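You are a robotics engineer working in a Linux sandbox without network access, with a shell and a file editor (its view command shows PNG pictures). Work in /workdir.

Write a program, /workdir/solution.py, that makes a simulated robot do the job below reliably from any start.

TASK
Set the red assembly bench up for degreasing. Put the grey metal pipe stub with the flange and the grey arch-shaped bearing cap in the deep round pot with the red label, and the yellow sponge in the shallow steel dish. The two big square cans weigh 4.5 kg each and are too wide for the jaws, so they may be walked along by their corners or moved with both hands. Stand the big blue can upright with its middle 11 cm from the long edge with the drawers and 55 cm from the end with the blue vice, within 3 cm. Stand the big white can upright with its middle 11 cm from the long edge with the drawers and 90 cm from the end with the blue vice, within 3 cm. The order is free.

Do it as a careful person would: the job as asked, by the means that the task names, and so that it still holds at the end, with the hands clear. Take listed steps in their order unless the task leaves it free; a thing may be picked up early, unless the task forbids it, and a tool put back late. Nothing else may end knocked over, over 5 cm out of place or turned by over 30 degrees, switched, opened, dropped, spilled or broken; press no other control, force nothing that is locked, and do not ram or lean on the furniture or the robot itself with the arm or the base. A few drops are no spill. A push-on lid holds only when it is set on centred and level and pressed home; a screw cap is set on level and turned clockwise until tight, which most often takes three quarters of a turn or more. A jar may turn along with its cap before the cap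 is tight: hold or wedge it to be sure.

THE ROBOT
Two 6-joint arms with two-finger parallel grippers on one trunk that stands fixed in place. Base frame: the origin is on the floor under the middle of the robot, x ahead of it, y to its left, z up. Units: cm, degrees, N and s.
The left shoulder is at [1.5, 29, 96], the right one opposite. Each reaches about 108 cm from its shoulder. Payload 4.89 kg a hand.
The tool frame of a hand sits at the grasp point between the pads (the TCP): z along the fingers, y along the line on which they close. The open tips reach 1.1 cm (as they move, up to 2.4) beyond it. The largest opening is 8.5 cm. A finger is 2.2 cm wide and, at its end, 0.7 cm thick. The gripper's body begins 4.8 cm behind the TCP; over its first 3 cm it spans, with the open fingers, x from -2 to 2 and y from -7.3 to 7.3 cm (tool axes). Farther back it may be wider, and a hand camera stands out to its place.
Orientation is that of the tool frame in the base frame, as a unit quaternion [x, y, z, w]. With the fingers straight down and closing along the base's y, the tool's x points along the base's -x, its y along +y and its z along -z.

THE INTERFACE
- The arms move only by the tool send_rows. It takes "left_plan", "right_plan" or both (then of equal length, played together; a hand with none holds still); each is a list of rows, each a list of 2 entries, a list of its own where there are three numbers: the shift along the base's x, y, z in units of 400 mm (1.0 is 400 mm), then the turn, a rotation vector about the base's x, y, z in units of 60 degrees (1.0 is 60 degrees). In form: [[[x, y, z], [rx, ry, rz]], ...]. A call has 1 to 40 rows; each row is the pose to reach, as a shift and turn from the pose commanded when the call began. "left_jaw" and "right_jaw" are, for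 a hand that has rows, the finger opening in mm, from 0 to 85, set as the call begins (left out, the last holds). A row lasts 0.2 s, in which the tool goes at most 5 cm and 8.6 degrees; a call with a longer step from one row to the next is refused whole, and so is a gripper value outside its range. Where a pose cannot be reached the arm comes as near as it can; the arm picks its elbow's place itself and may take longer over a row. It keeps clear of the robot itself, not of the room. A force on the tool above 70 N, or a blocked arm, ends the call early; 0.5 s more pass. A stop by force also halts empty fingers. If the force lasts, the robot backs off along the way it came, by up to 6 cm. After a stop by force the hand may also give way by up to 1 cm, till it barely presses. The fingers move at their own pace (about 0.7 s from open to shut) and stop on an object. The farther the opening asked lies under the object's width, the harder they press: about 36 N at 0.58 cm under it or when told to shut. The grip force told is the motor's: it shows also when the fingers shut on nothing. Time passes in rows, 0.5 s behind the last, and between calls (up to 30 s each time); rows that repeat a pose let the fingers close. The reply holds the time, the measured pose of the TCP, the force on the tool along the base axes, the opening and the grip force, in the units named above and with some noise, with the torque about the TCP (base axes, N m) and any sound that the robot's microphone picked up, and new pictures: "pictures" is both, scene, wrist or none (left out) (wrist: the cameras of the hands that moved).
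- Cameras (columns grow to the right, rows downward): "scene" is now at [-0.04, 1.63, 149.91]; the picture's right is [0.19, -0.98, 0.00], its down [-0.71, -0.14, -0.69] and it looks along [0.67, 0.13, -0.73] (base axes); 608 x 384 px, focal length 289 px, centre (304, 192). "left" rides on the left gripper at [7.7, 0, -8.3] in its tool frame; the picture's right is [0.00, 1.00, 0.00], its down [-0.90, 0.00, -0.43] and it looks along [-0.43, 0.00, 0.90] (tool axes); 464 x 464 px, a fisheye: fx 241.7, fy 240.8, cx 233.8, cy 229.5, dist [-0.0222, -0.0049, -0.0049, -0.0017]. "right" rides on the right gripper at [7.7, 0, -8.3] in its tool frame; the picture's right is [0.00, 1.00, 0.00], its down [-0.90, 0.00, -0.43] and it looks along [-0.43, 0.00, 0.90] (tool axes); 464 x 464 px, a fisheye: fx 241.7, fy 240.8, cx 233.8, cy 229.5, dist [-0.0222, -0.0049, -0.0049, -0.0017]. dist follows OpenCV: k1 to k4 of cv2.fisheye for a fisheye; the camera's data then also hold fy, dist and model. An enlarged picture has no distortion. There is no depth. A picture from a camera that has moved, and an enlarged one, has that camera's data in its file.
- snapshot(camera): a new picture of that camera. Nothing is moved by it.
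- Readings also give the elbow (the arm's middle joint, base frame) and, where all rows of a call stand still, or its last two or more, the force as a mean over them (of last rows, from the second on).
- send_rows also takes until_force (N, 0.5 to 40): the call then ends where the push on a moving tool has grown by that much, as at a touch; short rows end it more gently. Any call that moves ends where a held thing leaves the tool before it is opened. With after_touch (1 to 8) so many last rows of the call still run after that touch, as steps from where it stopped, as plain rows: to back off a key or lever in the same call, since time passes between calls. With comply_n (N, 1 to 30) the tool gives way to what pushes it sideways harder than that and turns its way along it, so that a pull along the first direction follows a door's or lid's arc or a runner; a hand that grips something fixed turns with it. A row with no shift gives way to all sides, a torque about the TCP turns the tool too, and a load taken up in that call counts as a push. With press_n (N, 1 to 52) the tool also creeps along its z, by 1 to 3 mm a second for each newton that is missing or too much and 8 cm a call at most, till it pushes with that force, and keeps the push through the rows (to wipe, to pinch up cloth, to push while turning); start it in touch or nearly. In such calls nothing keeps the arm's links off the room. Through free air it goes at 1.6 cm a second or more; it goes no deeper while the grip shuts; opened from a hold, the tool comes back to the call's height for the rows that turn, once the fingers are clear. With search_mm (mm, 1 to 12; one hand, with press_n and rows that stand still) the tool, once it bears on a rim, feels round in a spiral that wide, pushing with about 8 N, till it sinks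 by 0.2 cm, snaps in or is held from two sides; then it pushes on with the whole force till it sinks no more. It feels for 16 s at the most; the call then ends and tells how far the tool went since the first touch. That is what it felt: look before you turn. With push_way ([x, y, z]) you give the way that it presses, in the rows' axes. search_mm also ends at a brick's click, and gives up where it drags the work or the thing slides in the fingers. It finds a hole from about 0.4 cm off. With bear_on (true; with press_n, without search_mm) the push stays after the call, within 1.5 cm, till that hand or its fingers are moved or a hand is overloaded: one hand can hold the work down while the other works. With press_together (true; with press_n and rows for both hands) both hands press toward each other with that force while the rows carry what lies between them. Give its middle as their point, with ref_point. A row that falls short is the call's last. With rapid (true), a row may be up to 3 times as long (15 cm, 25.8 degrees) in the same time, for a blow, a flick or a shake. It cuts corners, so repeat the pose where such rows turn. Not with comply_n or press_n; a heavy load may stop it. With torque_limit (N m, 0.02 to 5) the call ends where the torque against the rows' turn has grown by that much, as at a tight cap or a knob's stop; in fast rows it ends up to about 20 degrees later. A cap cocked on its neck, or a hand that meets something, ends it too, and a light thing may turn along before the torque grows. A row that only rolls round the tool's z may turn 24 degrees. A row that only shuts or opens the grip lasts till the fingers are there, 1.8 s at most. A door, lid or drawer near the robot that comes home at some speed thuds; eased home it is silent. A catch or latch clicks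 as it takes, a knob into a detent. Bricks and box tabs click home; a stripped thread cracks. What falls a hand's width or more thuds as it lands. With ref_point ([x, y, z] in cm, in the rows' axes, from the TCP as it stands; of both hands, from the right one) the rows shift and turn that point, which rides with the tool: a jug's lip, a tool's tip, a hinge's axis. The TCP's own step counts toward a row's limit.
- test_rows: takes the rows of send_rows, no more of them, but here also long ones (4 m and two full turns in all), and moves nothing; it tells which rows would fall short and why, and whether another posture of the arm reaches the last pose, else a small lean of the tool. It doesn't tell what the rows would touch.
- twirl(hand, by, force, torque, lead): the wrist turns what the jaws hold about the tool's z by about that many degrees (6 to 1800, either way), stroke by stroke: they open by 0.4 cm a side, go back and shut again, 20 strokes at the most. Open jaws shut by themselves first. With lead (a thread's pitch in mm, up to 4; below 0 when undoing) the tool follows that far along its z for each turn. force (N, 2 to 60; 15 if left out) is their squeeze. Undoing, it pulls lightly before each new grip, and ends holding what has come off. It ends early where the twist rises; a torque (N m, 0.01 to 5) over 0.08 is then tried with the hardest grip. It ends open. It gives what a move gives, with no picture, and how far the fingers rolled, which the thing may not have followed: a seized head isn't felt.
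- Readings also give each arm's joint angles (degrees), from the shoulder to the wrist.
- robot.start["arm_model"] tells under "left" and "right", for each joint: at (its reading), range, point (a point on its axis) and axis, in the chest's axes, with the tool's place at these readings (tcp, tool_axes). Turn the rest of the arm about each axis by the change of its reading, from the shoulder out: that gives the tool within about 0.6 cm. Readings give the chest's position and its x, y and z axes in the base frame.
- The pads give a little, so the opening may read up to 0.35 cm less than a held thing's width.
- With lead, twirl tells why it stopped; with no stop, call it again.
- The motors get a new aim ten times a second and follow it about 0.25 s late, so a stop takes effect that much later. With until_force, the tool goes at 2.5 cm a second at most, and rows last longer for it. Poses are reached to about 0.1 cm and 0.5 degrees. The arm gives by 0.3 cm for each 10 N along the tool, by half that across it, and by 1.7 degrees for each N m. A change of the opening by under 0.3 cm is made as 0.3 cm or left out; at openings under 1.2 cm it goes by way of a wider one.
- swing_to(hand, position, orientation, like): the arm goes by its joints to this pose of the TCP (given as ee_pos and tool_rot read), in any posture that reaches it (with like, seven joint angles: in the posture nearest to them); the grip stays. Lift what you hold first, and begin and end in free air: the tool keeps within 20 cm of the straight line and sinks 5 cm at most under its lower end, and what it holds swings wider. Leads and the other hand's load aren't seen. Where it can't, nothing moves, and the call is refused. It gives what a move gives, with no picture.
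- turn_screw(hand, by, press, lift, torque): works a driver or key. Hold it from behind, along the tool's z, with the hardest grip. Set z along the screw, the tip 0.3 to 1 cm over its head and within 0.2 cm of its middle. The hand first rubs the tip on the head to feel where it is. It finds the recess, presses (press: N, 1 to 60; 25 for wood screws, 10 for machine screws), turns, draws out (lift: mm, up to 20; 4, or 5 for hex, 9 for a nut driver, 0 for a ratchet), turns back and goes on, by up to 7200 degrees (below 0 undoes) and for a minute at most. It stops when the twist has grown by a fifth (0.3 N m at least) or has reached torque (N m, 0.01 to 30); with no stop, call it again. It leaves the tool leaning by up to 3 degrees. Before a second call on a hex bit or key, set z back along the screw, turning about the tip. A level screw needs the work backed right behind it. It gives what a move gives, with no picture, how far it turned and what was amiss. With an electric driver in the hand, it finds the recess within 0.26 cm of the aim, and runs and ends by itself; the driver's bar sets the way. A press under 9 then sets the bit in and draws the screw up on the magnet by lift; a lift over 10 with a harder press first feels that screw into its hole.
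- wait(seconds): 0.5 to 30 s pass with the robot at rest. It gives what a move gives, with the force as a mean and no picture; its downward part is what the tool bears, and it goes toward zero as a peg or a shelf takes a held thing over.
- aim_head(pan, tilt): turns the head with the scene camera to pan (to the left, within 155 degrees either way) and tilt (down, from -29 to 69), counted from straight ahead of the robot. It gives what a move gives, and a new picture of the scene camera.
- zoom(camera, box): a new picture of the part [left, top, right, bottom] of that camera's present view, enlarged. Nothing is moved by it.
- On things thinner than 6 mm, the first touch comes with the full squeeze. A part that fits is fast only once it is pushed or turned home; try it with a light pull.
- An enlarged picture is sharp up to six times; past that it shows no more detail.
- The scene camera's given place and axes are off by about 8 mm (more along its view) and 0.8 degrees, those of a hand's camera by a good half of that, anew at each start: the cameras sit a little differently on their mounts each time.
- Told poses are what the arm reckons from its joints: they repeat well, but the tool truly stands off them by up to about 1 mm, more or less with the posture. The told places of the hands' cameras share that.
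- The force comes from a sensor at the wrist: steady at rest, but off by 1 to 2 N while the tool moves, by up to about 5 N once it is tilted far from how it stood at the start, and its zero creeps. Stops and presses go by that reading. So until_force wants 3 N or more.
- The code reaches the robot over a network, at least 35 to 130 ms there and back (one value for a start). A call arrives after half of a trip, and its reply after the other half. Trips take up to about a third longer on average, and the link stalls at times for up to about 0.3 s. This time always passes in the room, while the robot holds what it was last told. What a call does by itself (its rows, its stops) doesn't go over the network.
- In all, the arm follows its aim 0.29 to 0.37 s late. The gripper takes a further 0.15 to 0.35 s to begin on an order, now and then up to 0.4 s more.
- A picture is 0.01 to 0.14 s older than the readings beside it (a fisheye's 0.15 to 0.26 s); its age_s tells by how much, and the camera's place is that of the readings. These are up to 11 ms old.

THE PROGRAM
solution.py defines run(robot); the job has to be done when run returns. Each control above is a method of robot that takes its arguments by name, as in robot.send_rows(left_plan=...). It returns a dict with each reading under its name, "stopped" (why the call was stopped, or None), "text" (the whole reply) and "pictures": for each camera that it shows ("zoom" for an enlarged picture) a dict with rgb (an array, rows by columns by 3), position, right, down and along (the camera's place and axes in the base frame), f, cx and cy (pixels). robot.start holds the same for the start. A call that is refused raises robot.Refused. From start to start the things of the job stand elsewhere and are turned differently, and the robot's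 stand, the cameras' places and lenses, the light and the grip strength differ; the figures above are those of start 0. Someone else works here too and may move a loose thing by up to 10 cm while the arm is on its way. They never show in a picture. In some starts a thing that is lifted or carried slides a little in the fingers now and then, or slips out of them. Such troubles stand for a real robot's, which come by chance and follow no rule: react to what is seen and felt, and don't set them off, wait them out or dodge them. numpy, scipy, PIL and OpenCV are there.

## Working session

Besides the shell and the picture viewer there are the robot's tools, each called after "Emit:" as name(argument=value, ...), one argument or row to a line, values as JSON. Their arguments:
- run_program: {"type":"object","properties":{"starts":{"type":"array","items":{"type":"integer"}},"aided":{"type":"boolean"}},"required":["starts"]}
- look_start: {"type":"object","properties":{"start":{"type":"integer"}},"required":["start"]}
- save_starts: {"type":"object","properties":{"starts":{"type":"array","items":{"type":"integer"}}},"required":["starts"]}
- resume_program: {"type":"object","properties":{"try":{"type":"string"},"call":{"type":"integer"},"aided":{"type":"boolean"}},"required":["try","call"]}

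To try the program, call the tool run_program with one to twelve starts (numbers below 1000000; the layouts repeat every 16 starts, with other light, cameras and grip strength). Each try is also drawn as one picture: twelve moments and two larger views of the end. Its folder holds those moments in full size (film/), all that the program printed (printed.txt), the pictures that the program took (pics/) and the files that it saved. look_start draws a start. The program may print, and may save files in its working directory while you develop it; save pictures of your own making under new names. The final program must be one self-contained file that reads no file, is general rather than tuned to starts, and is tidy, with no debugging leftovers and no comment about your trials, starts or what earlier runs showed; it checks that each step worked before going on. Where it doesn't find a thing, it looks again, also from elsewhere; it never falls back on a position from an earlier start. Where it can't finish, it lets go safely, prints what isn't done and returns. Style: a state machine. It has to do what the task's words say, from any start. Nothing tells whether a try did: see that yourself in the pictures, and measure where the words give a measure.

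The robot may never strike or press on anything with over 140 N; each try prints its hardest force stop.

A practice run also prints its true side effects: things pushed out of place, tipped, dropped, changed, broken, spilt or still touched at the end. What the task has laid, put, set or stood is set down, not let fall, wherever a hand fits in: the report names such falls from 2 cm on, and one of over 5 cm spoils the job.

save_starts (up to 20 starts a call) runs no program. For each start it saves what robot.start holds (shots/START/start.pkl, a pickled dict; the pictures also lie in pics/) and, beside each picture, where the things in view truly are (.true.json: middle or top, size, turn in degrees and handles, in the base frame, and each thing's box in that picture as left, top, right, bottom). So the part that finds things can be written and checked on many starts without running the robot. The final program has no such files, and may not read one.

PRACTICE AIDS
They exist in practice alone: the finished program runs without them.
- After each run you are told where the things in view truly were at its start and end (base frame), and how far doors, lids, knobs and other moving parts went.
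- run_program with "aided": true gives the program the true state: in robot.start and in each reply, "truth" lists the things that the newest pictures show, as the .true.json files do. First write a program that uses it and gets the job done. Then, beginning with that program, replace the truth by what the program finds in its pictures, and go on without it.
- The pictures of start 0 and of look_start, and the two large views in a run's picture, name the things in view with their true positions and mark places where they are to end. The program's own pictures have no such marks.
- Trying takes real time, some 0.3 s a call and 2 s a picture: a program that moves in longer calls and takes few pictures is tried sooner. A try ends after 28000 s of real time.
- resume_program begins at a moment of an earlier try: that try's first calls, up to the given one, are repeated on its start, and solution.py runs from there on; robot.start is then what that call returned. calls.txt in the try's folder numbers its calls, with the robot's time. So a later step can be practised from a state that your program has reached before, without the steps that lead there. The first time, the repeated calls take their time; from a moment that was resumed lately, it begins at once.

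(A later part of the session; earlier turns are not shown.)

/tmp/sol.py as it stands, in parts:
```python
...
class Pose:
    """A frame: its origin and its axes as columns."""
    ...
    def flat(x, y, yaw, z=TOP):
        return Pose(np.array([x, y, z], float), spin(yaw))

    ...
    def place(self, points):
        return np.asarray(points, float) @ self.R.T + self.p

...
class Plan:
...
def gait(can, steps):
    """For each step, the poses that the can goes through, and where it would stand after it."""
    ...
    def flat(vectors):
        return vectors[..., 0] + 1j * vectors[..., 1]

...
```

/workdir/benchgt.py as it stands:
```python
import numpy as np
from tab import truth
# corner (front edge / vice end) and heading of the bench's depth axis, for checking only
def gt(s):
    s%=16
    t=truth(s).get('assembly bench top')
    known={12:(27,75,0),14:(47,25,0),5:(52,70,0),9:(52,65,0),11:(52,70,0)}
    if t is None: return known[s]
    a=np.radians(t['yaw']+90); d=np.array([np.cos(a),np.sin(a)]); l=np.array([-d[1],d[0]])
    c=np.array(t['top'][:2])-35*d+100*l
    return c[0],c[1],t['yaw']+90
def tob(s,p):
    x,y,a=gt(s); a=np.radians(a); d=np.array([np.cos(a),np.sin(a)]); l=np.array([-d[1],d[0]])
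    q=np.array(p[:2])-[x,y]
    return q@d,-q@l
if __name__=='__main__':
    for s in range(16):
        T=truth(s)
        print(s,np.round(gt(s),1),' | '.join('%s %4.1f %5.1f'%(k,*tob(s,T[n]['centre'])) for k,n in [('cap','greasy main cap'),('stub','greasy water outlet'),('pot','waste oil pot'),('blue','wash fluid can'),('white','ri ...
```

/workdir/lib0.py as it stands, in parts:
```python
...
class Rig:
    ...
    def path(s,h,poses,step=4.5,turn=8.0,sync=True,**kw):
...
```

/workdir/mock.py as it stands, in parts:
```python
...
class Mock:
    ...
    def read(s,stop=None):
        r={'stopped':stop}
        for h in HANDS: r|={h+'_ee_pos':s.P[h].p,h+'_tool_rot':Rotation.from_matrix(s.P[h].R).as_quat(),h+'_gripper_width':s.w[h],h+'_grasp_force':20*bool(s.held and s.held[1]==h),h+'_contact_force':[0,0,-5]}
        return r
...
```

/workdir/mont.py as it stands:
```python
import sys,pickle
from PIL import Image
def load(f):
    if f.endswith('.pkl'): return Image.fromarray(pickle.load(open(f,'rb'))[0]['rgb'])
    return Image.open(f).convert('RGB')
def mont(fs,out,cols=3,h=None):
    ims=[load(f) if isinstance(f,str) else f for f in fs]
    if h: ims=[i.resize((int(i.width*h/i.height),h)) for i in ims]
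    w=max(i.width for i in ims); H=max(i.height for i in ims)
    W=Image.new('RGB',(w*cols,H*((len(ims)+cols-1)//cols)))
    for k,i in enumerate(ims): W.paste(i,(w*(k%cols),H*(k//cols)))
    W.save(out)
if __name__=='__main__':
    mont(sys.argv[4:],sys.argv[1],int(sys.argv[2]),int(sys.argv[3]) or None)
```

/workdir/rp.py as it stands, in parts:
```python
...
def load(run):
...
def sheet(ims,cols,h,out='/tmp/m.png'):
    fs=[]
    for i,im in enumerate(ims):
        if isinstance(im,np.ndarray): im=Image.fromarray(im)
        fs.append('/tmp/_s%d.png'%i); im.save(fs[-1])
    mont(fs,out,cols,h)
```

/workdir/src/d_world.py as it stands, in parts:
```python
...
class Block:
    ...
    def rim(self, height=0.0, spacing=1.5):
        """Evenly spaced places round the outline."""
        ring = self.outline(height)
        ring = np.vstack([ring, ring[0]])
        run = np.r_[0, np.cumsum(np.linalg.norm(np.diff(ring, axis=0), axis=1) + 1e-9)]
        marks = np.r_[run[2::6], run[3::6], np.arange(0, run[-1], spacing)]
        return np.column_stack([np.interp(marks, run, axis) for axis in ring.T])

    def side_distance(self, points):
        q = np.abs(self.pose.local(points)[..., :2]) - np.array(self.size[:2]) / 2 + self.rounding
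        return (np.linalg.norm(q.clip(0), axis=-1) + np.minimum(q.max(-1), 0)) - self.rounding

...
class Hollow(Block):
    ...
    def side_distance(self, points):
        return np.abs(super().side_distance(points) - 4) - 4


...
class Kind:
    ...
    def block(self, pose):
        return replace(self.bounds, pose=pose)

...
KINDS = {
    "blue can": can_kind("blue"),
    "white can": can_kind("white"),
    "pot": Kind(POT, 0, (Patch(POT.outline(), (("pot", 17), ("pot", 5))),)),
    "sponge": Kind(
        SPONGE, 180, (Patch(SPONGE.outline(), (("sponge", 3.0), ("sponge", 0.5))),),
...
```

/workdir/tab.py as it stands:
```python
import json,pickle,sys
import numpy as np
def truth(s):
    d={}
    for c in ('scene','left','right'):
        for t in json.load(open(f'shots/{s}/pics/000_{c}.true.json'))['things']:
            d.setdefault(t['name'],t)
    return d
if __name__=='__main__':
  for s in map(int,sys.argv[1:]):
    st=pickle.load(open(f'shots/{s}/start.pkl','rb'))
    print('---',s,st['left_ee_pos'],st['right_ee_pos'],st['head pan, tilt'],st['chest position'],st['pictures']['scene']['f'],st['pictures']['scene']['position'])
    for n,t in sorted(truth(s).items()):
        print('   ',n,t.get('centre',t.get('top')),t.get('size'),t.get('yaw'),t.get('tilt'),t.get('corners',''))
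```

```bash
cd /workdir; grep -n 'STATE\|pipe stub\|plan\|!!\|metal' runs/026_start112/trace.txt | cut -c1-150 | sed -n 1,90p
```

```text
1:STATE survey 
23:    locate pipe stub 6 0.38 [73.15 -9.47] 123 err [ 0.55 -0.27] z2.6
24:    locate pipe stub* 6 0.66 [72.74 -9.23] 71 err [ 0.14 -0.03] z2.6
44:    locate pipe stub 12 0.35 [72.15 -9.11] 50 err [-0.45  0.09] z2.6
45:    locate pipe stub* 12 0.62 [72.66 -9.09] 68 err [0.06 0.11] z2.6
47:STATE choose 
48:    plan pipe stub right True () cpu 0.3
49:STATE approach pipe stub
53:    locate pipe stub 1 0.44 [72.14 -8.97] 8 err [-0.46  0.23] z2.6
54:    locate pipe stub* 1 0.70 [72.49 -9.14] 65 err [-0.11  0.06] z2.6
55:STATE grasp pipe stub
58:STATE carry pipe stub
62:STATE set_down pipe stub
65:STATE release pipe stub
69:STATE inspect pipe stub
75:    locate pipe stub 1 0.48 [57.5 -6.7] 153 err [-0.4  0.7] z2.6
76:    locate pipe stub* 1 0.72 [58.  -7.2] 29 err [0.1 0.2] z2.6
77:STATE choose pipe stub
78:    plan pipe stub left False () cpu 0.7
79:STATE approach pipe stub
87:    locate pipe stub 1 0.47 [57.5  -6.86] 153 err [-0.4   0.54] z2.6
88:    locate pipe stub* 1 0.74 [57.82 -7.2 ] 29 err [-0.08  0.2 ] z2.6
89:STATE choose pipe stub
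90:    plan pipe stub left False () cpu 0.7
91:STATE approach pipe stub
98:    locate pipe stub 1 0.48 [57.5  -6.86] 153 err [-0.4   0.54] z2.6
99:    locate pipe stub* 1 0.73 [57.82 -7.2 ] 29 err [-0.08  0.2 ] z2.6
100:STATE grasp pipe stub
103:STATE carry pipe stub
105:  !! Setback('stopped in row 6 (left hand): the held thing left the tool; the commanded pose is now the measured one')
106:STATE recover pipe stub
109:STATE inspect pipe stub
115:    locate pipe stub 1 0.88 [58.44 -6.89] 153 err [0.04 0.01] z3.0
116:STATE choose pipe stub
117:    plan pipe stub left False () cpu 0.9
118:STATE approach pipe stub
123:    locate pipe stub 1 0.88 [58.55 -6.89] 153 err [0.15 0.01] z3.0
124:STATE grasp pipe stub
127:    locate pipe stub 1 0.60 [59.   -7.23] 146 err [ 0.6  -0.33] z3.0
129:STATE carry pipe stub
134:STATE set_down pipe stub
137:STATE release pipe stub
141:STATE inspect pipe stub
145:    metal 84.80000000000001
146:STATE choose pipe stub
147:    plan white can right False [[0.0, 0.0], [-1.0, 30.0], [-1.0, 30.0], [-1.0, 30.0], [-1.0, 30.0], [1.0, -30.0], [1.0, -30.0], [1.0, -30.0], [-1.
148:STATE approach white can
158:STATE grasp white can
163:STATE walk white can
170:STATE release white can
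174:STATE inspect white can
178:STATE choose white can
179:    plan white can right False [[0.0, 0.0], [-1.0, -24.0], [1.0, -30.0], [1.0, -30.0], [-1.0, 30.0], [-1.0, 30.0], [1.0, 30.0], [-1.0, -24.0], [1.
180:STATE approach white can
187:STATE grasp white can
192:STATE walk white can
199:STATE release white can
203:STATE inspect white can
209:STATE choose white can
210:    plan white can right False [[0.0, 0.0], [1.0, 30.0], [-1.0, 30.0], [1.0, -30.0], [1.0, -30.0], [-1.0, -30.0], [1.0, -24.0], [-1.0, -30.0], [1.
211:STATE approach white can
222:STATE grasp white can
227:STATE walk white can
234:STATE release white can
238:STATE inspect white can
244:STATE choose white can
245:    plan white can right False [[0.0, 0.0], [-1.0, -30.0], [1.0, 30.0], [-1.0, 12.0], [1.0, -30.0]] cpu 1.6
246:STATE approach white can
257:STATE grasp white can
262:STATE walk white can
266:  !! Setback('stopped in row 17 (right hand): the held thing left the tool; the commanded pose is now the measured one')
267:STATE recover white can
270:STATE inspect white can
276:STATE choose white can
277:    plan white can right False [[0.0, 0.0], [-1.0, 12.0], [1.0, -12.0]] cpu 1.5
278:STATE approach white can
284:STATE grasp white can
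289:STATE walk white can
294:STATE release white can
298:STATE inspect white can
304:STATE choose white can
305:STATE review 
324:STATE survey 
365:STATE choose 
366:STATE review 
385:STATE survey 
426:STATE choose 
427:STATE review 
446:STATE finish 
```

View /workdir/runs/026_start112/film.png

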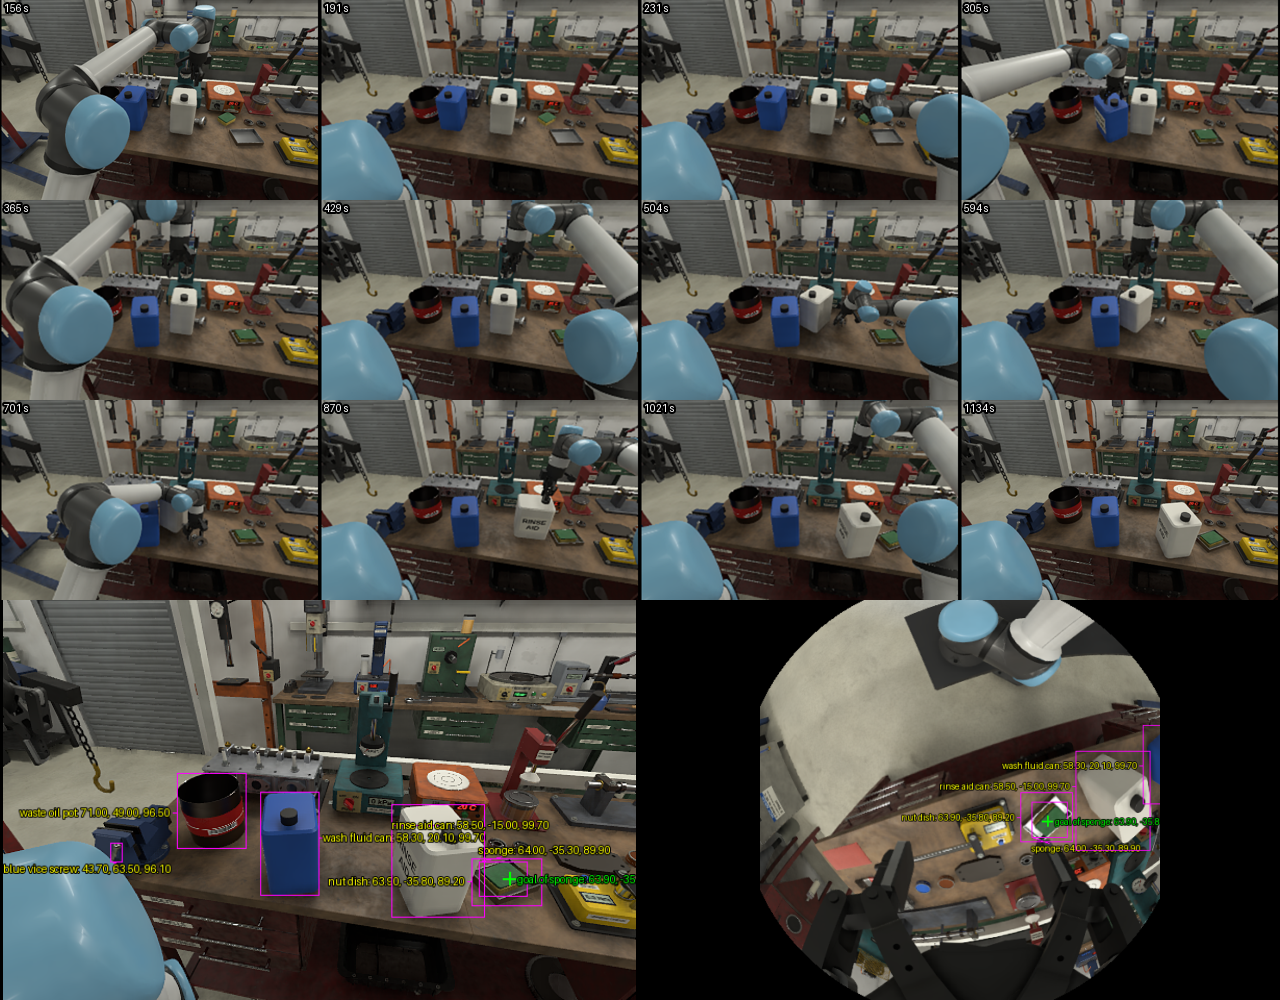

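```bash
cd /workdir && sed -n 146,304p runs/026_start112/trace.txt | grep -v 'snapshot\|pot\|sponge\|blue can' | sed -E "s/ T \[[^]]*\]//" | cut -c1-250
```

```text
STATE choose pipe stub
    plan white can right False [[0.0, 0.0], [-1.0, 30.0], [-1.0, 30.0], [-1.0, 30.0], [-1.0, 30.0], [1.0, -30.0], [1.0, -30.0], [1.0, -30.0], [-1.0, -30.0], [1.0, 30.0], [-1.0, 30.0], [1.0, -18.0]] cpu 2.1
STATE approach white can
  #74 t766 l n15  [32.02, 51.94, 133.99] F [-0.6, 0.8, 1.0] w 4.51 0.0 
  #75 t770 r n19  [72.41, -7.3, 123.67] F [-0.2, -1.0, -1.0] w 4.51 0.1 
    locate white can 1 0.71 [72.67  5.75] -28 err [0.17 0.05] z11.7
    locate dish 1 0.70 [ 65.64 -33.61] 104 err [ 0.04 -0.31] z1.2
  #77 t773 r n6 {'right_jaw': 75.0} [68.7, 7.95, 116.14] F [0.1, -1.4, -1.0] w 7.53 0.0 
    locate white can 1 0.68 [72.72  5.59] -28 err [ 0.22 -0.11] z11.7
STATE grasp white can
  #79 t776 r n6 {'until_force': 8} [68.69, 7.69, 111.59] F [0.2, -0.7, -0.7] w 7.53 0.0 
    locate white can 1 0.56 [72.94  5.48] -28 err [ 0.44 -0.22] z11.7
  #81 t778 r n3 {'right_jaw': 0} [68.74, 7.74, 111.59] F [0.0, 0.2, 0.7] w 3.84 24.8 
STATE walk white can
  #82 t780 r n6  [69.94, 7.11, 111.61] F [-8.9, 3.0, -13.0] w 3.84 25.1 
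  #83 t785 r n19  [65.88, 1.83, 111.81] F [-2.0, -9.1, -11.3] w 3.89 24.7 
  #84 t789 r n19  [64.7, -4.51, 112.04] F [2.5, -9.9, -6.5] w 3.89 24.3 
  #85 t794 r n19  [66.73, -10.51, 112.17] F [8.1, -7.3, -4.5] w 3.89 24.7 
  #86 t798 r n19  [71.5, -14.67, 112.23] F [10.8, -2.8, -3.3] w 3.89 25.1 
  #87 t800 r n5  [71.23, -15.61, 112.13] F [2.1, 13.6, 10.3] w 3.89 24.6 
STATE release white can
  #88 t803 r n3 {'right_jaw': 75.0} [71.23, -15.61, 112.13] F [-0.1, -0.3, -1.0] w 7.56 0.0 
  #89 t804 r n1  [71.26, -16.24, 112.87] F [-0.1, -0.4, -0.9] w 7.56 0.1 
  #90 t805 r n3  [71.18, -15.54, 116.18] F [-0.5, -1.0, -1.1] w 7.56 0.0 
STATE inspect white can
  #91 t807 r n5  [70.82, -3.97, 123.64] F [-0.3, -1.3, -1.2] w 7.56 0.0 
    locate white can 1 0.84 [ 71.57 -11.89] 86 err [0.07 0.11] z11.7
STATE choose white can
    plan white can right False [[0.0, 0.0], [-1.0, -24.0], [1.0, -30.0], [1.0, -30.0], [-1.0, 30.0], [-1.0, 30.0], [1.0, 30.0], [-1.0, -24.0], [1.0, -24.0], [-1.0, 30.0]] cpu 2.1
STATE approach white can
  #93 t811 r n3  [64.58, -5.79, 123.72] F [0.3, -0.4, -0.4] w 7.56 0.0 
    locate white can 1 0.84 [ 71.68 -11.91] 86 err [0.18 0.09] z11.7
  #95 t813 r n6 {'right_jaw': 75.0} [71.29, -16.44, 116.11] F [0.1, -0.6, -0.6] w 7.56 0.0 
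    locate white can 1 0.74 [ 71.54 -11.79] 87 err [0.04 0.21] z11.7
STATE grasp white can
  #97 t816 r n6 {'until_force': 8} [71.3, -16.32, 111.55] F [-0.3, -0.5, -0.5] w 7.56 0.1 
    locate white can 1 0.60 [ 71.61 -11.48] 87 err [0.11 0.52] z11.7
  #99 t819 r n3 {'right_jaw': 0} [71.27, -16.32, 111.56] F [-4.2, -1.2, -0.8] w 3.89 24.6 
STATE walk white can
  #100 t821 r n6  [71.46, -14.89, 111.59] F [-1.2, -9.1, -15.7] w 3.84 24.9 
  #101 t825 r n17  [67.91, -11.36, 111.97] F [4.4, -7.7, -9.7] w 3.89 24.9 
  #102 t829 r n19  [61.26, -9.3, 112.16] F [-6.9, 6.5, -7.0] w 3.89 25.0 
  #103 t834 r n19  [56.67, -4.9, 112.18] F [-3.4, 8.6, -6.1] w 3.89 24.7 
  #104 t839 r n19  [55.66, -11.86, 112.18] F [-0.1, -10.3, -6.8] w 3.89 24.5 
  #105 t840 r n5  [54.56, -12.26, 112.12] F [11.7, 4.2, 7.8] w 3.84 24.6 
STATE release white can
  #106 t843 r n3 {'right_jaw': 75.0} [54.57, -12.25, 112.12] F [0.2, -0.8, -1.4] w 7.56 0.0 
  #107 t844 r n1  [54.16, -12.43, 112.85] F [0.1, -0.5, -1.2] w 7.56 0.0 
  #108 t845 r n3  [54.58, -12.28, 116.21] F [0.0, -0.8, -1.5] w 7.56 0.1 
STATE inspect white can
  #109 t847 r n5  [64.35, -5.68, 123.67] F [0.3, -0.7, -0.7] w 7.56 0.1 
    locate white can 1 0.84 [ 57.86 -10.2 ] 33 err [0.16 0.1 ] z11.7
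    locate dish 1 0.71 [ 65.76 -33.57] 102 err [ 0.16 -0.27] z1.2
STATE choose white can
    plan white can right False [[0.0, 0.0], [1.0, 30.0], [-1.0, 30.0], [1.0, -30.0], [1.0, -30.0], [-1.0, -30.0], [1.0, -24.0], [-1.0, -30.0], [1.0, 30.0], [-1.0, 30.0]] cpu 2.1
STATE approach white can
  #111 t851 r n3  [64.4, -8.46, 123.73] F [0.3, -0.4, -0.5] w 7.56 0.1 
    locate white can 1 0.81 [ 57.88 -10.25] 33 err [0.18 0.05] z11.7
    locate dish 1 0.80 [ 65.74 -33.45] 104 err [ 0.14 -0.15] z1.2
  #113 t853 r n5 {'right_jaw': 75.0} [54.04, -12.66, 116.14] F [0.3, -0.8, -0.6] w 7.56 0.1 
    locate white can 1 0.73 [ 58.   -10.09] 33 err [0.3  0.21] z11.7
    locate dish 1 0.78 [ 65.98 -33.41] 102 err [ 0.38 -0.11] z1.2
STATE grasp white can
  #115 t856 r n6 {'until_force': 8} [54.23, -12.56, 111.52] F [0.0, -0.7, -1.0] w 7.56 0.0 
    locate white can 1 0.60 [ 58.15 -10.02] 33 err [0.45 0.28] z11.7
  #117 t859 r n3 {'right_jaw': 0} [54.2, -12.51, 111.53] F [-0.4, 2.1, -1.2] w 3.89 24.5 
STATE walk white can
  #118 t861 r n6  [55.44, -11.9, 111.72] F [-7.3, -6.0, -14.9] w 3.84 25.3 
  #119 t865 r n19  [61.77, -13.32, 112.89] F [-6.6, -4.3, -18.8] w 3.89 24.6 
  #120 t870 r n19  [67.19, -17.59, 113.71] F [10.4, -4.5, -1.8] w 3.89 24.7 
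  #121 t874 r n19  [60.86, -19.56, 113.39] F [4.7, -7.7, -7.7] w 3.89 24.5 
  #122 t879 r n19  [54.16, -17.78, 113.42] F [-6.9, -0.1, -8.3] w 3.84 25.0 
  #123 t881 r n5  [53.37, -18.39, 113.38] F [11.6, 10.7, 8.7] w 3.84 24.4 
STATE release white can
  #124 t884 r n3 {'right_jaw': 75.0} [53.28, -18.46, 113.42] F [-0.2, -1.0, -1.0] w 7.56 0.1 
  #125 t885 r n1  [52.94, -18.74, 112.82] F [0.0, -1.0, -1.1] w 7.56 0.1 
  #126 t886 r n3  [53.38, -18.38, 116.21] F [-0.1, -0.8, -1.7] w 7.56 0.1 
STATE inspect white can
  #127 t888 r n5  [63.15, -11.88, 123.62] F [-0.3, -1.2, -0.5] w 7.56 0.0 
    locate white can 1 0.74 [ 56.5 -16.5] 33 err [0.2 0. ] z11.7
    locate dish 1 0.80 [ 64.14 -35.97] 120 err [ 0.24 -0.17] z1.2
STATE choose white can
    plan white can right False [[0.0, 0.0], [-1.0, -30.0], [1.0, 30.0], [-1.0, 12.0], [1.0, -30.0]] cpu 1.6
STATE approach white can
  #129 t891 r n3  [63.71, -11.59, 123.74] F [0.0, -0.9, -1.0] w 7.56 0.0 
    locate white can 1 0.81 [ 56.55 -16.5 ] 33 err [0.25 0.  ] z11.7
    locate dish 1 0.80 [ 64.14 -35.97] 120 err [ 0.24 -0.17] z1.2
  #131 t894 r n6 {'right_jaw': 75.0} [52.72, -18.9, 116.13] F [0.2, -0.7, -1.1] w 7.56 0.0 
    locate white can 1 0.70 [ 56.66 -16.36] 33 err [0.36 0.14] z11.7
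    locate dish 1 0.69 [ 64.24 -35.91] 120 err [ 0.34 -0.11] z1.2
STATE grasp white can
  #133 t897 r n6 {'until_force': 8} [52.89, -18.85, 111.55] F [-0.1, -0.9, -1.1] w 7.56 0.1 
    locate white can 1 0.60 [ 56.74 -16.22] 33 err [0.44 0.28] z11.7
  #135 t899 r n3 {'right_jaw': 0} [52.84, -18.79, 111.55] F [-0.3, 1.6, -0.9] w 3.89 25.1 
STATE walk white can
  #136 t901 r n6  [54.04, -18.11, 111.58] F [-7.1, -4.0, -17.7] w 3.89 24.7 
  #137 t906 r n19  [55.41, -11.99, 112.05] F [-5.2, -9.3, -8.9] w 3.89 24.5 
  #138 t910 r n19  [59.21, -14.46, 112.78] F [0.9, -1.0, -0.8] w 0.0 20.1 stopped in row 17 (right hand): the held thing left the tool; the commanded pose is now the measured one
  !! Setback('stopped in row 17 (right hand): the held thing left the tool; the commanded pose is now the measured one')
STATE recover white can
  #139 t912 r n3 {'right_jaw': 75.0} [59.21, -14.44, 112.83] F [-0.1, -1.4, -1.0] w 7.53 0.1 
  #140 t914 r n2  [59.2, -14.42, 116.43] F [0.0, -1.0, -1.5] w 7.53 0.1 
STATE inspect white can
  #141 t915 r n5  [69.21, -10.29, 123.64] F [-0.4, -1.1, -0.4] w 7.53 0.0 
    locate white can 1 0.77 [ 60.75 -13.75] 18 err [0.15 0.15] z11.7
    locate dish 1 0.75 [ 63.98 -35.91] 120 err [ 0.08 -0.11] z1.2
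STATE choose white can
    plan white can right False [[0.0, 0.0], [-1.0, 12.0], [1.0, -12.0]] cpu 1.5
STATE approach white can
  #143 t919 r n6 {'right_jaw': 75.0} [56.48, -15.16, 116.14] F [0.3, -0.9, -1.2] w 7.53 0.1 
    locate white can 1 0.70 [ 60.93 -13.78] 18 err [0.33 0.12] z11.7
    locate dish 1 0.72 [ 64.14 -35.97] 120 err [ 0.24 -0.17] z1.2
STATE grasp white can
  #145 t922 r n6 {'until_force': 8} [56.62, -15.12, 111.57] F [-0.3, -0.8, -1.2] w 7.53 0.1 
    locate white can 1 0.64 [ 60.9  -13.71] 18 err [0.3  0.19] z11.7
  #147 t925 r n3 {'right_jaw': 0} [56.6, -15.1, 111.56] F [-0.8, 3.0, -1.0] w 3.84 24.6 
STATE walk white can
  #148 t927 r n6  [58.05, -14.82, 111.55] F [-5.8, -4.2, -17.5] w 3.84 25.0 
  #149 t930 r n13  [58.02, -17.56, 111.82] F [0.6, -6.9, -26.5] w 3.89 25.0 
  #150 t933 r n13  [55.79, -15.64, 112.07] F [-4.7, 2.1, -23.8] w 3.84 24.7 
  #151 t935 r n5  [54.6, -16.2, 112.11] F [9.4, 3.8, -6.7] w 3.84 25.0 
STATE release white can
  #152 t938 r n3 {'right_jaw': 75.0} [54.6, -16.2, 112.12] F [-0.2, -1.0, -1.1] w 7.56 0.1 
  #153 t939 r n1  [54.38, -16.25, 112.83] F [0.1, -0.8, -1.5] w 7.56 0.0 
  #154 t940 r n3  [54.61, -16.22, 116.15] F [-0.1, -1.1, -1.2] w 7.56 0.0 
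STATE inspect white can
  #155 t942 r n6  [65.98, -12.37, 123.73] F [-0.2, -0.8, -0.4] w 7.53 0.1 
    locate white can 1 0.85 [ 58.7  -14.88] 18 err [0.2  0.12] z11.7
    locate dish 1 0.80 [ 64.03 -36.02] 120 err [ 0.13 -0.22] z1.2
STATE choose white can
```

```bash
cd /workdir && cat > /tmp/e9.py <<'E'
import sys; sys.path.insert(0,'/workdir')
from rp import *
B,V,T,out=load('026_start112')
for i in list(range(100,106))+list(range(117,124)):
    n,kw,r=out[i]
    rows=np.array(kw['right_plan'])
    R=Rotation.from_quat(r['right_tool_rot']).as_matrix()
    print(i,'last row',rows[-1,0]*40,rows[-1,1]*60,'pos',r['right_ee_pos'],'z axis',R[:,2],r['right_joint angles'])
    print('     ',[l[:250] for l in r['text'].split('\n') if ':' not in l[:45] or 'allow' in l])
E
python3 /tmp/e9.py
```

```text
100 last row [0.12 1.68 0.81] [-3.98  0.03  0.  ] pos [71.46, -14.89, 111.59] z axis [-0.   0.1 -1. ] [9.6, 27.3, 0.0, 60.1, 88.4, 84.4, -77.2]
      ["right joints allow a turn about the tool's z of: [250.0, -90.0]"]
101 last row [-3.71  3.58  0.  ] [ -0.   0. -24.] pos [67.91, -11.36, 111.97] z axis [ 0.05  0.09 -1.  ] [13.7, 23.0, 0.0, 66.6, 93.5, 85.9, -49.1]
      ["right joints allow a turn about the tool's z of: [220.0, -120.0]"]
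102 last row [-6.25  1.45  0.  ] [  0.  -0. -30.] pos [61.26, -9.3, 112.16] z axis [ 0.08  0.05 -0.99] [18.0, 15.3, 0.0, 77.3, 98.1, 88.5, -15.9]
      ["right joints allow a turn about the tool's z of: [190.0, -160.0]"]
103 last row [-4.69  4.38  0.  ] [ -0.  -0. -30.] pos [56.67, -4.9, 112.18] z axis [ 0.09  0.   -1.  ] [24.7, 14.0, 0.0, 78.6, 97.6, 92.2, 20.8]
      ["right joints allow a turn about the tool's z of: [150.0, -190.0]"]
104 last row [-1.22 -6.3   0.  ] [ 0.  0. 30.] pos [55.66, -11.86, 112.18] z axis [ 0.08  0.05 -1.  ] [17.4, 6.8, 0.0, 87.3, 99.6, 88.8, -15.4]
      ["right joints allow a turn about the tool's z of: [190.0, -160.0]"]
105 last row [-1.4  -0.91 -0.82] [ 2.18 -3.35  0.  ] pos [54.56, -12.26, 112.12] z axis [ 0.16  0.1  -0.98] [16.7, 2.5, 0.0, 93.9, 107.0, 87.4, -16.2]
      ["right joints allow a turn about the tool's z of: [190.0, -150.0]"]
117 last row [0. 0. 0.] [0. 0. 0.] pos [54.2, -12.51, 111.53] z axis [ 0.14  0.1  -0.99] [16.4, 2.5, 0.0, 94.5, 106.4, 87.0, -16.2]
      ["right joints allow a turn about the tool's z of: [190.0, -150.0]"]
118 last row [1.4  0.87 0.84] [-2.27  3.14  0.09] pos [55.44, -11.9, 111.72] z axis [ 0.08  0.05 -1.  ] [17.3, 6.7, 0.0, 88.1, 99.9, 88.3, -15.8]
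      ["right joints allow a turn about the tool's z of: [190.0, -160.0]"]
119 last row [ 6.25 -1.45  0.  ] [ 0. -0. 30.] pos [61.77, -13.32, 112.89] z axis [ 0.05  0.09 -0.99] [13.1, 13.6, 0.0, 77.9, 95.4, 85.5, -49.9]
      ["right joints allow a turn about the tool's z of: [220.0, -120.0]"]
120 last row [ 4.85 -4.21  0.  ] [ 0. -0. 30.] pos [67.19, -17.59, 113.71] z axis [ 0.01  0.1  -0.99] [7.8, 19.4, 0.0, 68.4, 89.3, 84.2, -84.6]
      ["right joints allow a turn about the tool's z of: [260.0, -90.0]"]
121 last row [-6.14 -1.87  0.  ] [ -0.  -0. -30.] pos [60.86, -19.56, 113.39] z axis [ 0.06  0.09 -0.99] [7.2, 8.7, 0.0, 83.0, 95.6, 85.1, -55.3]
      ["right joints allow a turn about the tool's z of: [230.0, -120.0]"]
122 last row [-6.25  1.45  0.  ] [  0.   0. -30.] pos [54.16, -17.78, 113.42] z axis [ 0.1   0.05 -0.99] [11.5, 0.6, 0.0, 92.5, 99.1, 88.2, -21.3]
      ["right joints allow a turn about the tool's z of: [190.0, -150.0]"]
123 last row [-1.4  -0.91 -0.82] [ 2.18 -3.35  0.  ] pos [53.37, -18.39, 113.38] z axis [ 0.17  0.11 -0.98] [9.6, -3.8, 0.0, 98.5, 105.6, 85.4, -23.3]
      ["right joints allow a turn about the tool's z of: [190.0, -150.0]"]
```

```bash
cd /workdir && cat > /tmp/e10.py <<'E'
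import sys; sys.path.insert(0,'/workdir')
from dev import *
import re
for d in sorted(glob.glob('/workdir/runs/0[12]*')):
    if not os.path.exists(d+'/replies.pkl') or os.path.basename(d)<'017': continue
    f=open(d+'/replies.pkl','rb'); out=[]
    while True:
        try: out.append(pickle.load(f))
        except EOFError: break
    txt=open(d+'/trace.txt').read()
    res=[]
    for blk in txt.split('STATE ')[1:]:
        if not blk.startswith('walk'): continue
        ids=[int(x) for x in re.findall(r'#(\d+)',blk)]
        if not ids: continue
        h='left' if 'left_plan' in out[ids[0]][1] else 'right'
        p=np.array(out[ids[0]-1][2][h+'_ee_pos'],float); offs=[]
        for i in ids:
            n,kw,r=out[i]; p=p+np.array(kw[h+'_plan'])[-1,0]*40
            offs.append((r[h+'_ee_pos'][2]-p[2],r[h+'_contact_force'][2]))
        offs=np.array(offs)
        res.append('%.1f'%offs[:-1,0].max() if len(offs)>1 else '-')
        if offs[:-1,0].max(initial=-9)>0.1: print('   ',os.path.basename(d),ids[0],offs.T.round(1).tolist())
    print(os.path.basename(d),res)
E
python3 /tmp/e10.py
```

```text
    017_start1 95 [[-0.7, -0.7, -0.6, -0.0, 0.2, 0.1, 0.4], [-13.4, -12.2, -24.2, -26.9, -23.8, -20.4, -16.1]]
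017_start1 ['-0.2', '0.2']
017_start2 ['-0.1']
017_start3 ['-0.6']
    017_start4 110 [[-0.8, -0.7, -0.6, 0.1, 0.1, 0.2, 0.0, 0.0, 0.1, 0.2, 1.0], [-16.1, -17.4, -27.1, -24.9, -21.0, -20.0, -20.9, -21.5, -19.7, -16.8, 3.5]]
017_start4 ['-0.4', '0.2']
    017_start5 98 [[-0.7, -0.7, -0.6, -0.7, -0.6, 0.1, 0.1, 0.0, 0.1, 0.6], [-13.9, -11.8, -10.9, -15.8, -11.9, -26.0, -20.8, -26.0, -22.9, -13.4]]
    017_start5 122 [[-0.6, -0.7, 0.1, 0.3, 0.3, 0.2, 0.3], [-11.0, -26.6, -31.1, -20.2, -19.9, -16.0, -15.7]]
017_start5 ['-0.3', '0.1', '0.3']
    017_start6 113 [[-0.5, 0.2, 0.2, 0.5], [-11.4, 4.9, 4.0, 0.6]]
    017_start6 128 [[-0.6, 0.1, 0.2, 0.2, 0.2, 0.1, 0.1, 0.4], [-11.7, -31.1, -23.3, -20.3, -19.7, -22.1, -20.7, -15.5]]
017_start6 ['0.2', '0.2']
018_start10 ['-0.2', '-0.4', '-0.3', '-0.4']
    018_start11 197 [[-0.8, -0.4, 0.0, 0.2, 0.4], [-15.5, -11.0, -2.0, 3.0, 0.1]]
018_start11 ['-0.3', '-0.2', '-0.2', '-0.2', '-0.2', '0.1', '-0.1', '0.2', '0.0']
018_start2 ['-0.5', '0.0', '-0.0', '0.1']
    018_start3 185 [[-0.7, -0.6, 0.1, 0.8], [-12.9, -10.2, 1.8, 16.6]]
018_start3 ['-0.4', '-0.1', '-0.0', '0.1', '-0.6']
    018_start6 116 [[-0.5, -0.1, 0.1, 0.1, 0.0, -0.0, -0.0, 0.0, 0.4], [-8.9, -27.6, -23.1, -19.7, -21.5, -23.2, -22.6, -22.7, -12.5]]
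018_start6 ['0.1', '0.1']
    018_start7 166 [[-0.7, -0.6, -0.1, 0.2, 0.7, 1.3], [-9.8, -22.2, -19.7, -16.6, -7.0, 4.9]]
018_start7 ['-0.3', '-0.3', '-0.3', '0.1', '-0.5', '0.7', '-0.4']
    018_start8 113 [[-0.9, -0.8, 0.2, 0.3, 0.3, 0.2, 0.2, 0.6], [-10.2, -28.3, -25.9, -22.3, -19.7, -21.9, -22.3, -14.8]]
018_start8 ['-0.6', '-0.5', '0.3']
018_start9 ['-0.4', '-0.2', '0.1', '-0.2']
019_start112 ['-0.1', '-0.5', '-0.3', '-0.2', '-0.1', '-0.3']
019_start113 ['-0.3', '-0.4', '-0.3', '-0.5']
    019_start116 94 [[-0.6, -0.1, 0.0, -0.0, 0.0, 0.4, 0.4, 1.2], [-7.2, -27.9, -24.4, -25.2, -22.1, -15.4, -12.7, 3.5]]
019_start116 ['-0.3', '0.4']
    019_start117 178 [[-0.8, -0.1, 0.5, 1.5], [-15.3, -15.3, -5.4, 2.3]]
019_start117 ['-0.2', '-0.1', '-0.2', '-0.3', '-0.2', '-0.4', '0.5', '-0.4', '-0.6']
    019_start124 81 [[-0.8, 0.1, 0.3, 0.2, -0.1, 0.0, 0.0, 0.7], [-12.5, -25.0, -23.0, -17.5, -25.3, -22.9, -22.1, -8.2]]
    019_start124 102 [[-0.7, -0.1, 0.1, 0.1, -0.1, 0.5], [-11.7, -27.3, -23.6, -19.0, -24.1, -11.7]]
019_start124 ['0.3', '0.1']
    019_start125 77 [[-0.7, -0.7, -0.5, -0.5, -0.4, -0.3, -0.2, -0.2, -0.1, 0.1, 0.2, 1.0], [-12.0, -22.8, -21.9, -20.5, -19.4, -16.2, -15.9, -14.9, -14.7, -17.0, -14.0, 2.1]]
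    019_start125 135 [[-0.7, -0.7, 0.0, 0.1, 0.1, -0.1, 0.5], [-11.6, -25.0, -23.6, -20.7, -19.8, -23.3, -10.5]]
019_start125 ['0.2', '0.1']
019_start126 []
    019_start127 108 [[-0.7, -0.5, -0.0, -0.0, 0.0, 0.1, -0.1, 0.0, 0.8], [-13.8, -18.4, -26.4, -27.0, -25.6, -22.0, -23.0, -23.0, -6.2]]
019_start127 ['-0.3', '0.1', '-0.7']
020_start130 []
020_start131 []
020_start137 []
021_start146 []
021_start147 []
    022_start112 87 [[-0.8, -0.0, 0.2, 0.4, 0.8, 1.5], [-12.6, -25.8, -22.1, -19.6, -9.5, 2.4]]
022_start112 ['-0.3', '-0.5', '0.8', '-0.2', '-0.1']
    023_start112 61 [[-0.8, -0.4, -0.1, 0.3, 0.2, 1.0], [-12.2, -21.3, -13.7, -6.2, -4.0, 8.9]]
023_start112 ['0.3', '-0.5']
    024_start112 265 [[-0.8, 0.3, 1.1], [-14.0, -19.6, -1.0]]
024_start112 ['-0.2', '-0.4', '-0.0', '-0.5', '-0.2', '-0.0', '0.3', '-0.3', '-0.5']
    025_start112 267 [[-0.7, -0.0, 0.1, 0.9], [-12.3, -23.9, -21.9, -7.0]]
025_start112 ['-0.2', '-0.5', '-0.3', '-0.3', '-0.2', '0.1']
    026_start112 118 [[-0.6, 0.5, 1.3, 1.0, 1.1, 1.8], [-14.9, -18.8, -1.8, -7.7, -8.3, 8.7]]
026_start112 ['-0.1', '-0.2', '1.3', '-0.3', '-0.3']
```

```bash
cd /workdir && cat > /tmp/e11.py <<'E'
import sys; sys.path.insert(0,'/workdir')
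from rp import *
can=Pose.flat(58,-10.09,33); steps=[[0.0, 0.0], [1.0, 30.0], [-1.0, 30.0], [1.0, -30.0], [1.0, -30.0]]
dish=KINDS['dish'].block(Pose.flat(65.98,-33.41,102)); dish2=KINDS['dish'].block(Pose.flat(63.9,-35.8,120))
body=KINDS['white can'].parts[0]
for poses,c in gait(can,steps):
    print(c.p,round(c.yaw),[round(dish.side_distance(p.place(body.rim(0))).min(),1) for p in poses[::2]],[round(dish2.side_distance(p.place(body.rim(0))).min(),1) for p in poses[::3]])
B,V,T,out=load('026_start112')
sheet([V[i].rgb for i in (112,114,116,128)],2,600)
E
python3 /tmp/e11.py; ls runs/026_start112/film
```

```text
[ 58.   -10.09  88.  ] 33 [np.float64(9.3), np.float64(9.3), np.float64(9.3)] [np.float64(11.4), np.float64(11.4)]
[ 63.16 -10.55  88.  ] 63 [np.float64(9.3), np.float64(9.4), np.float64(8.8), np.float64(7.7), np.float64(7.0), np.float64(6.5), np.float64(6.2), np.float64(6.0), np.float64(6.0), np.float64(5.9)] [np.float64(11.4), np.float64(11.6), np.float64(9.7), np.float64(8.0), np.float64(6.9), np.float64(6.8), np.float64(6.7)]
[ 66.56 -14.45  88.  ] 93 [np.float64(5.9), np.float64(5.8), np.float64(5.3), np.float64(4.5), np.float64(3.8), np.float64(3.2), np.float64(3.1), np.float64(2.8), np.float64(2.8), np.float64(2.8)] [np.float64(6.7), np.float64(6.7), np.float64(5.9), np.float64(5.7), np.float64(5.0), np.float64(4.2), np.float64(4.2)]
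[ 61.86 -16.63  88.  ] 63 [np.float64(2.8), np.float64(2.8), np.float64(2.3), np.float64(1.4), np.float64(0.8), np.float64(0.5), np.float64(0.3), np.float64(0.3), np.float64(0.3), np.float64(0.2)] [np.float64(4.2), np.float64(4.2), np.float64(3.5), np.float64(2.4), np.float64(1.2), np.float64(1.3), np.float64(1.1)]
[ 56.71 -16.17  88.  ] 33 [np.float64(0.2), np.float64(0.3), np.float64(0.4), np.float64(0.7), np.float64(1.2), np.float64(2.4), np.float64(3.7), np.float64(4.9), np.float64(4.8), np.float64(4.7)] [np.float64(1.2), np.float64(1.3), np.float64(2.4), np.float64(3.9), np.float64(5.7), np.float64(7.0), np.float64(6.8)]
00_156s.png
01_191s.png
02_231s.png
03_305s.png
04_365s.png
05_429s.png
06_504s.png
07_594s.png
08_701s.png
09_870s.png
10_1021s.png
11_1134s.png
```

```bash
cd /workdir && sed -n 1,200p mock.py
```

```text
"""Kinematic dry run of the state machine with random drops (development only)."""
from dev import *
import sol,io,contextlib,traceback,time
from multiprocessing import Pool
SC=pickle.load(open('scenes.pkl','rb'))
class Refused(Exception): pass
class Mock:
    Refused=Refused
    def __init__(s,layout,seed,pdrop):
        s.rng=np.random.default_rng(seed); s.pdrop=pdrop; d=SC[layout]; s.W=W=Scene(Pose.flat(*gt(layout)))
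        W.things={n:Pose.flat(*v) for n,v in d['things'].items()}; W.clutter=[Block(Pose.flat(x,y,a),z,r) for x,y,a,z,r in d['clutter']]
        st=pickle.load(open(f'shots/{layout}/start.pkl','rb'))
        s.P={h:Pose(np.array(st[h+'_ee_pos']),Rotation.from_quat(st[h+'_tool_rot']).as_matrix()) for h in HANDS}
        s.w={h:8.5 for h in HANDS}; s.held=None; s.n=0; s.log=[]; s.fuse=None; s.over=[0,0]; s.start=s.read(); s.start['pictures']={'scene':s.pic('left')}
    def pic(s,h):
        P=s.P[h]; return dict(rgb=np.zeros((8,8,3),np.uint8),position=P.place(CAMERA),right=P.R@[0,1,0],down=P.R@[-.9,0,-.43],along=P.R@[-.43,0,.9],f=4,cx=4,cy=4)
    def read(s,stop=None):
        r={'stopped':stop}
        for h in HANDS: r|={h+'_ee_pos':s.P[h].p,h+'_tool_rot':Rotation.from_matrix(s.P[h].R).as_quat(),h+'_gripper_width':s.w[h],h+'_grasp_force':20*bool(s.held and s.held[1]==h),h+'_contact_force':[0,0,-5]}
        return r
    def snapshot(s,camera): return {'pictures':{camera:s.pic(camera)}}
    def drop(s):
        n,h,g=s.held; s.held=None; s.w[h]=0; W=s.W; p=W.things[n].p
        if n in HOMES and HOMES[n]=='pot' and length((p-W.things['pot'].p)[:2])<6: W.things[n]=W.things['pot']; s.log.append('fell in pot'); return
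        k=FALLEN[n] if s.rng.random()<(.4 if n=='pipe stub' else .15) else KINDS[n]
        for i in range(400):
            P=Pose.flat(*(p[:2]+s.rng.normal(0,3+i/30,2)),s.rng.uniform(0,360)); rim=np.vstack([b.rim() for b in k.blocks(P)])
            if W.room(rim,n).min()>0: break
        W.things[n]=P; W.kinds[n]=k; s.log.append('drop %s%s %s'%(n,'*'*(k is not KINDS[n]),W.bench.local(P.p)[:2].round()))
    def send_rows(s,until_force=None,**kw):
        s.n+=1; h='left' if 'left_plan' in kw else 'right'; o=s.P[h]; W=s.W
        if h+'_jaw' in kw:
            a=kw[h+'_jaw']/10
            if s.held and s.held[1]==h:
                if a>s.w[h]:
                    n=s.held[0]; P=W.things[n]; W.things[n]=Pose.flat(*(P.p[:2]+s.rng.normal(0,.6 if n in CAN_GOALS else .1,2)),P.yaw); s.held=None; s.w[h]=a
            else:
                s.w[h]=a
                for n,P in W.things.items():
                    H=W.kinds[n].hold
                    if H and a<=H.squeezed+.01 and min(length(P.place(q)-o.p) for q in H.points)<3.2 and not W.in_pot(n):
                        s.held=(n,h,o.inverse()@P); s.w[h]=H.width
                        s.fuse=s.rng.integers(4,45) if n in HOMES and s.rng.random()<s.pdrop else None
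        last=o
        for sh,ro in kw[h+'_plan']:
            P=Pose(o.p+40*np.array(sh),turn(60*np.array(ro))@o.R)
            if length(P.p-last.p)>5 or length(turn_between(last.R,P.R))>8.6: raise Refused('long step')
            if Posture(h,[P]).slack[0]<0: s.log.append('short'); return s.read()
            if s.held and s.held[1]==h:
                n=s.held[0]; T=P@s.held[2]; floor=TOP+(.4 if n in HOMES and W.block(HOMES[n]).side_distance(T.p)<0 else 0)
                if n=='pipe stub' and W.at_home('bearing cap') and floor>TOP: floor+=W.kinds['bearing cap'].height
                if until_force and T.p[2]<floor-.05 and P.p[2]<last.p[2]: s.P[h]=P.raised(floor-T.p[2]); W.things[n]=s.P[h]@s.held[2]; return s.read('touch')
                W.things[n]=T
                if n in HOMES and length((P.p-last.p)[:2])>1:
                    s.over[1]+=1; s.over[0]+=min(W.block(c).side_distance(T.p) for c in CAN_GOALS)<1
                if s.fuse is not None:
                    s.fuse-=1
                    if s.fuse<0 and T.p[2]>TOP+6: s.P[h]=P; s.drop(); return s.read('left the tool')
            s.P[h]=last=P
        return s.read()
def one(a):
    layout,seed,pdrop=a; M=Mock(layout,seed,pdrop); W=M.W; t0=time.time()
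    def loc(scene,name,kind,views,near=None,within=13):
        P=W.things[name]
        ok=kind is W.kinds[name] and not W.in_pot(name) and (near is None or np.abs(W.bench.local(near)-W.bench.local(P.p))[:2].max()<within) and any(length((v.pose.p-P.p)[:2])<40 for v in views)
        return (.85,Pose.flat(*(P.p[:2]+M.rng.normal(0,.08,2)),P.yaw)) if ok else (.2,P)
    sol.locate=loc; sol.edges_in=lambda *a:40*sum(W.in_pot(n) for n in HOMES)
    sol.rough_bench=lambda v:W.bench@Pose.flat(*M.rng.uniform(-3,3,2),M.rng.uniform(-2,2),0); sol.exact_bench=lambda v,b:(W.bench,True)
    sol.mounting_errors=lambda *a:{h:np.zeros(6) for h in HANDS}; sol.wood_colour=lambda v:np.zeros(3); sol.clutter=lambda *a:W.clutter
    buf=io.StringIO(); J=Job(M)
    with contextlib.redirect_stdout(buf):
        try: J.run()
        except Exception: print(traceback.format_exc()[-500:])
    bad=[n for n in HOMES if not W.at_home(n)]+[n for n in CAN_GOALS if length(W.things[n].p-W.goal(n))>2.5]
    msgs=Counter(l for l in buf.getvalue().split('\n') if l and 'left the tool' not in l)
    return a,bad,M.n,M.log,dict(msgs),M.over,time.time()-t0
if __name__=='__main__':
    pdrop=float(sys.argv[1]); seeds=range(*map(int,sys.argv[2].split(':'))); L=list(map(int,sys.argv[3:])) or range(16); nb=0; ov=np.zeros(2); N=0
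    with Pool(int(os.environ.get('NP',4))) as p:
        for a,bad,n,log,msgs,over,t in p.imap(one,[(l,100*k+l,pdrop) for k in seeds for l in L]):
            nb+=bool(bad); ov+=over; N+=1
            if bad or msgs or 'short' in log or os.environ.get('V'): print(a,'BAD' if bad else '',bad,n,log,msgs,'%.0fs'%t,flush=True)
    print('failed',nb,'of',N,'rows over cans',ov)
```

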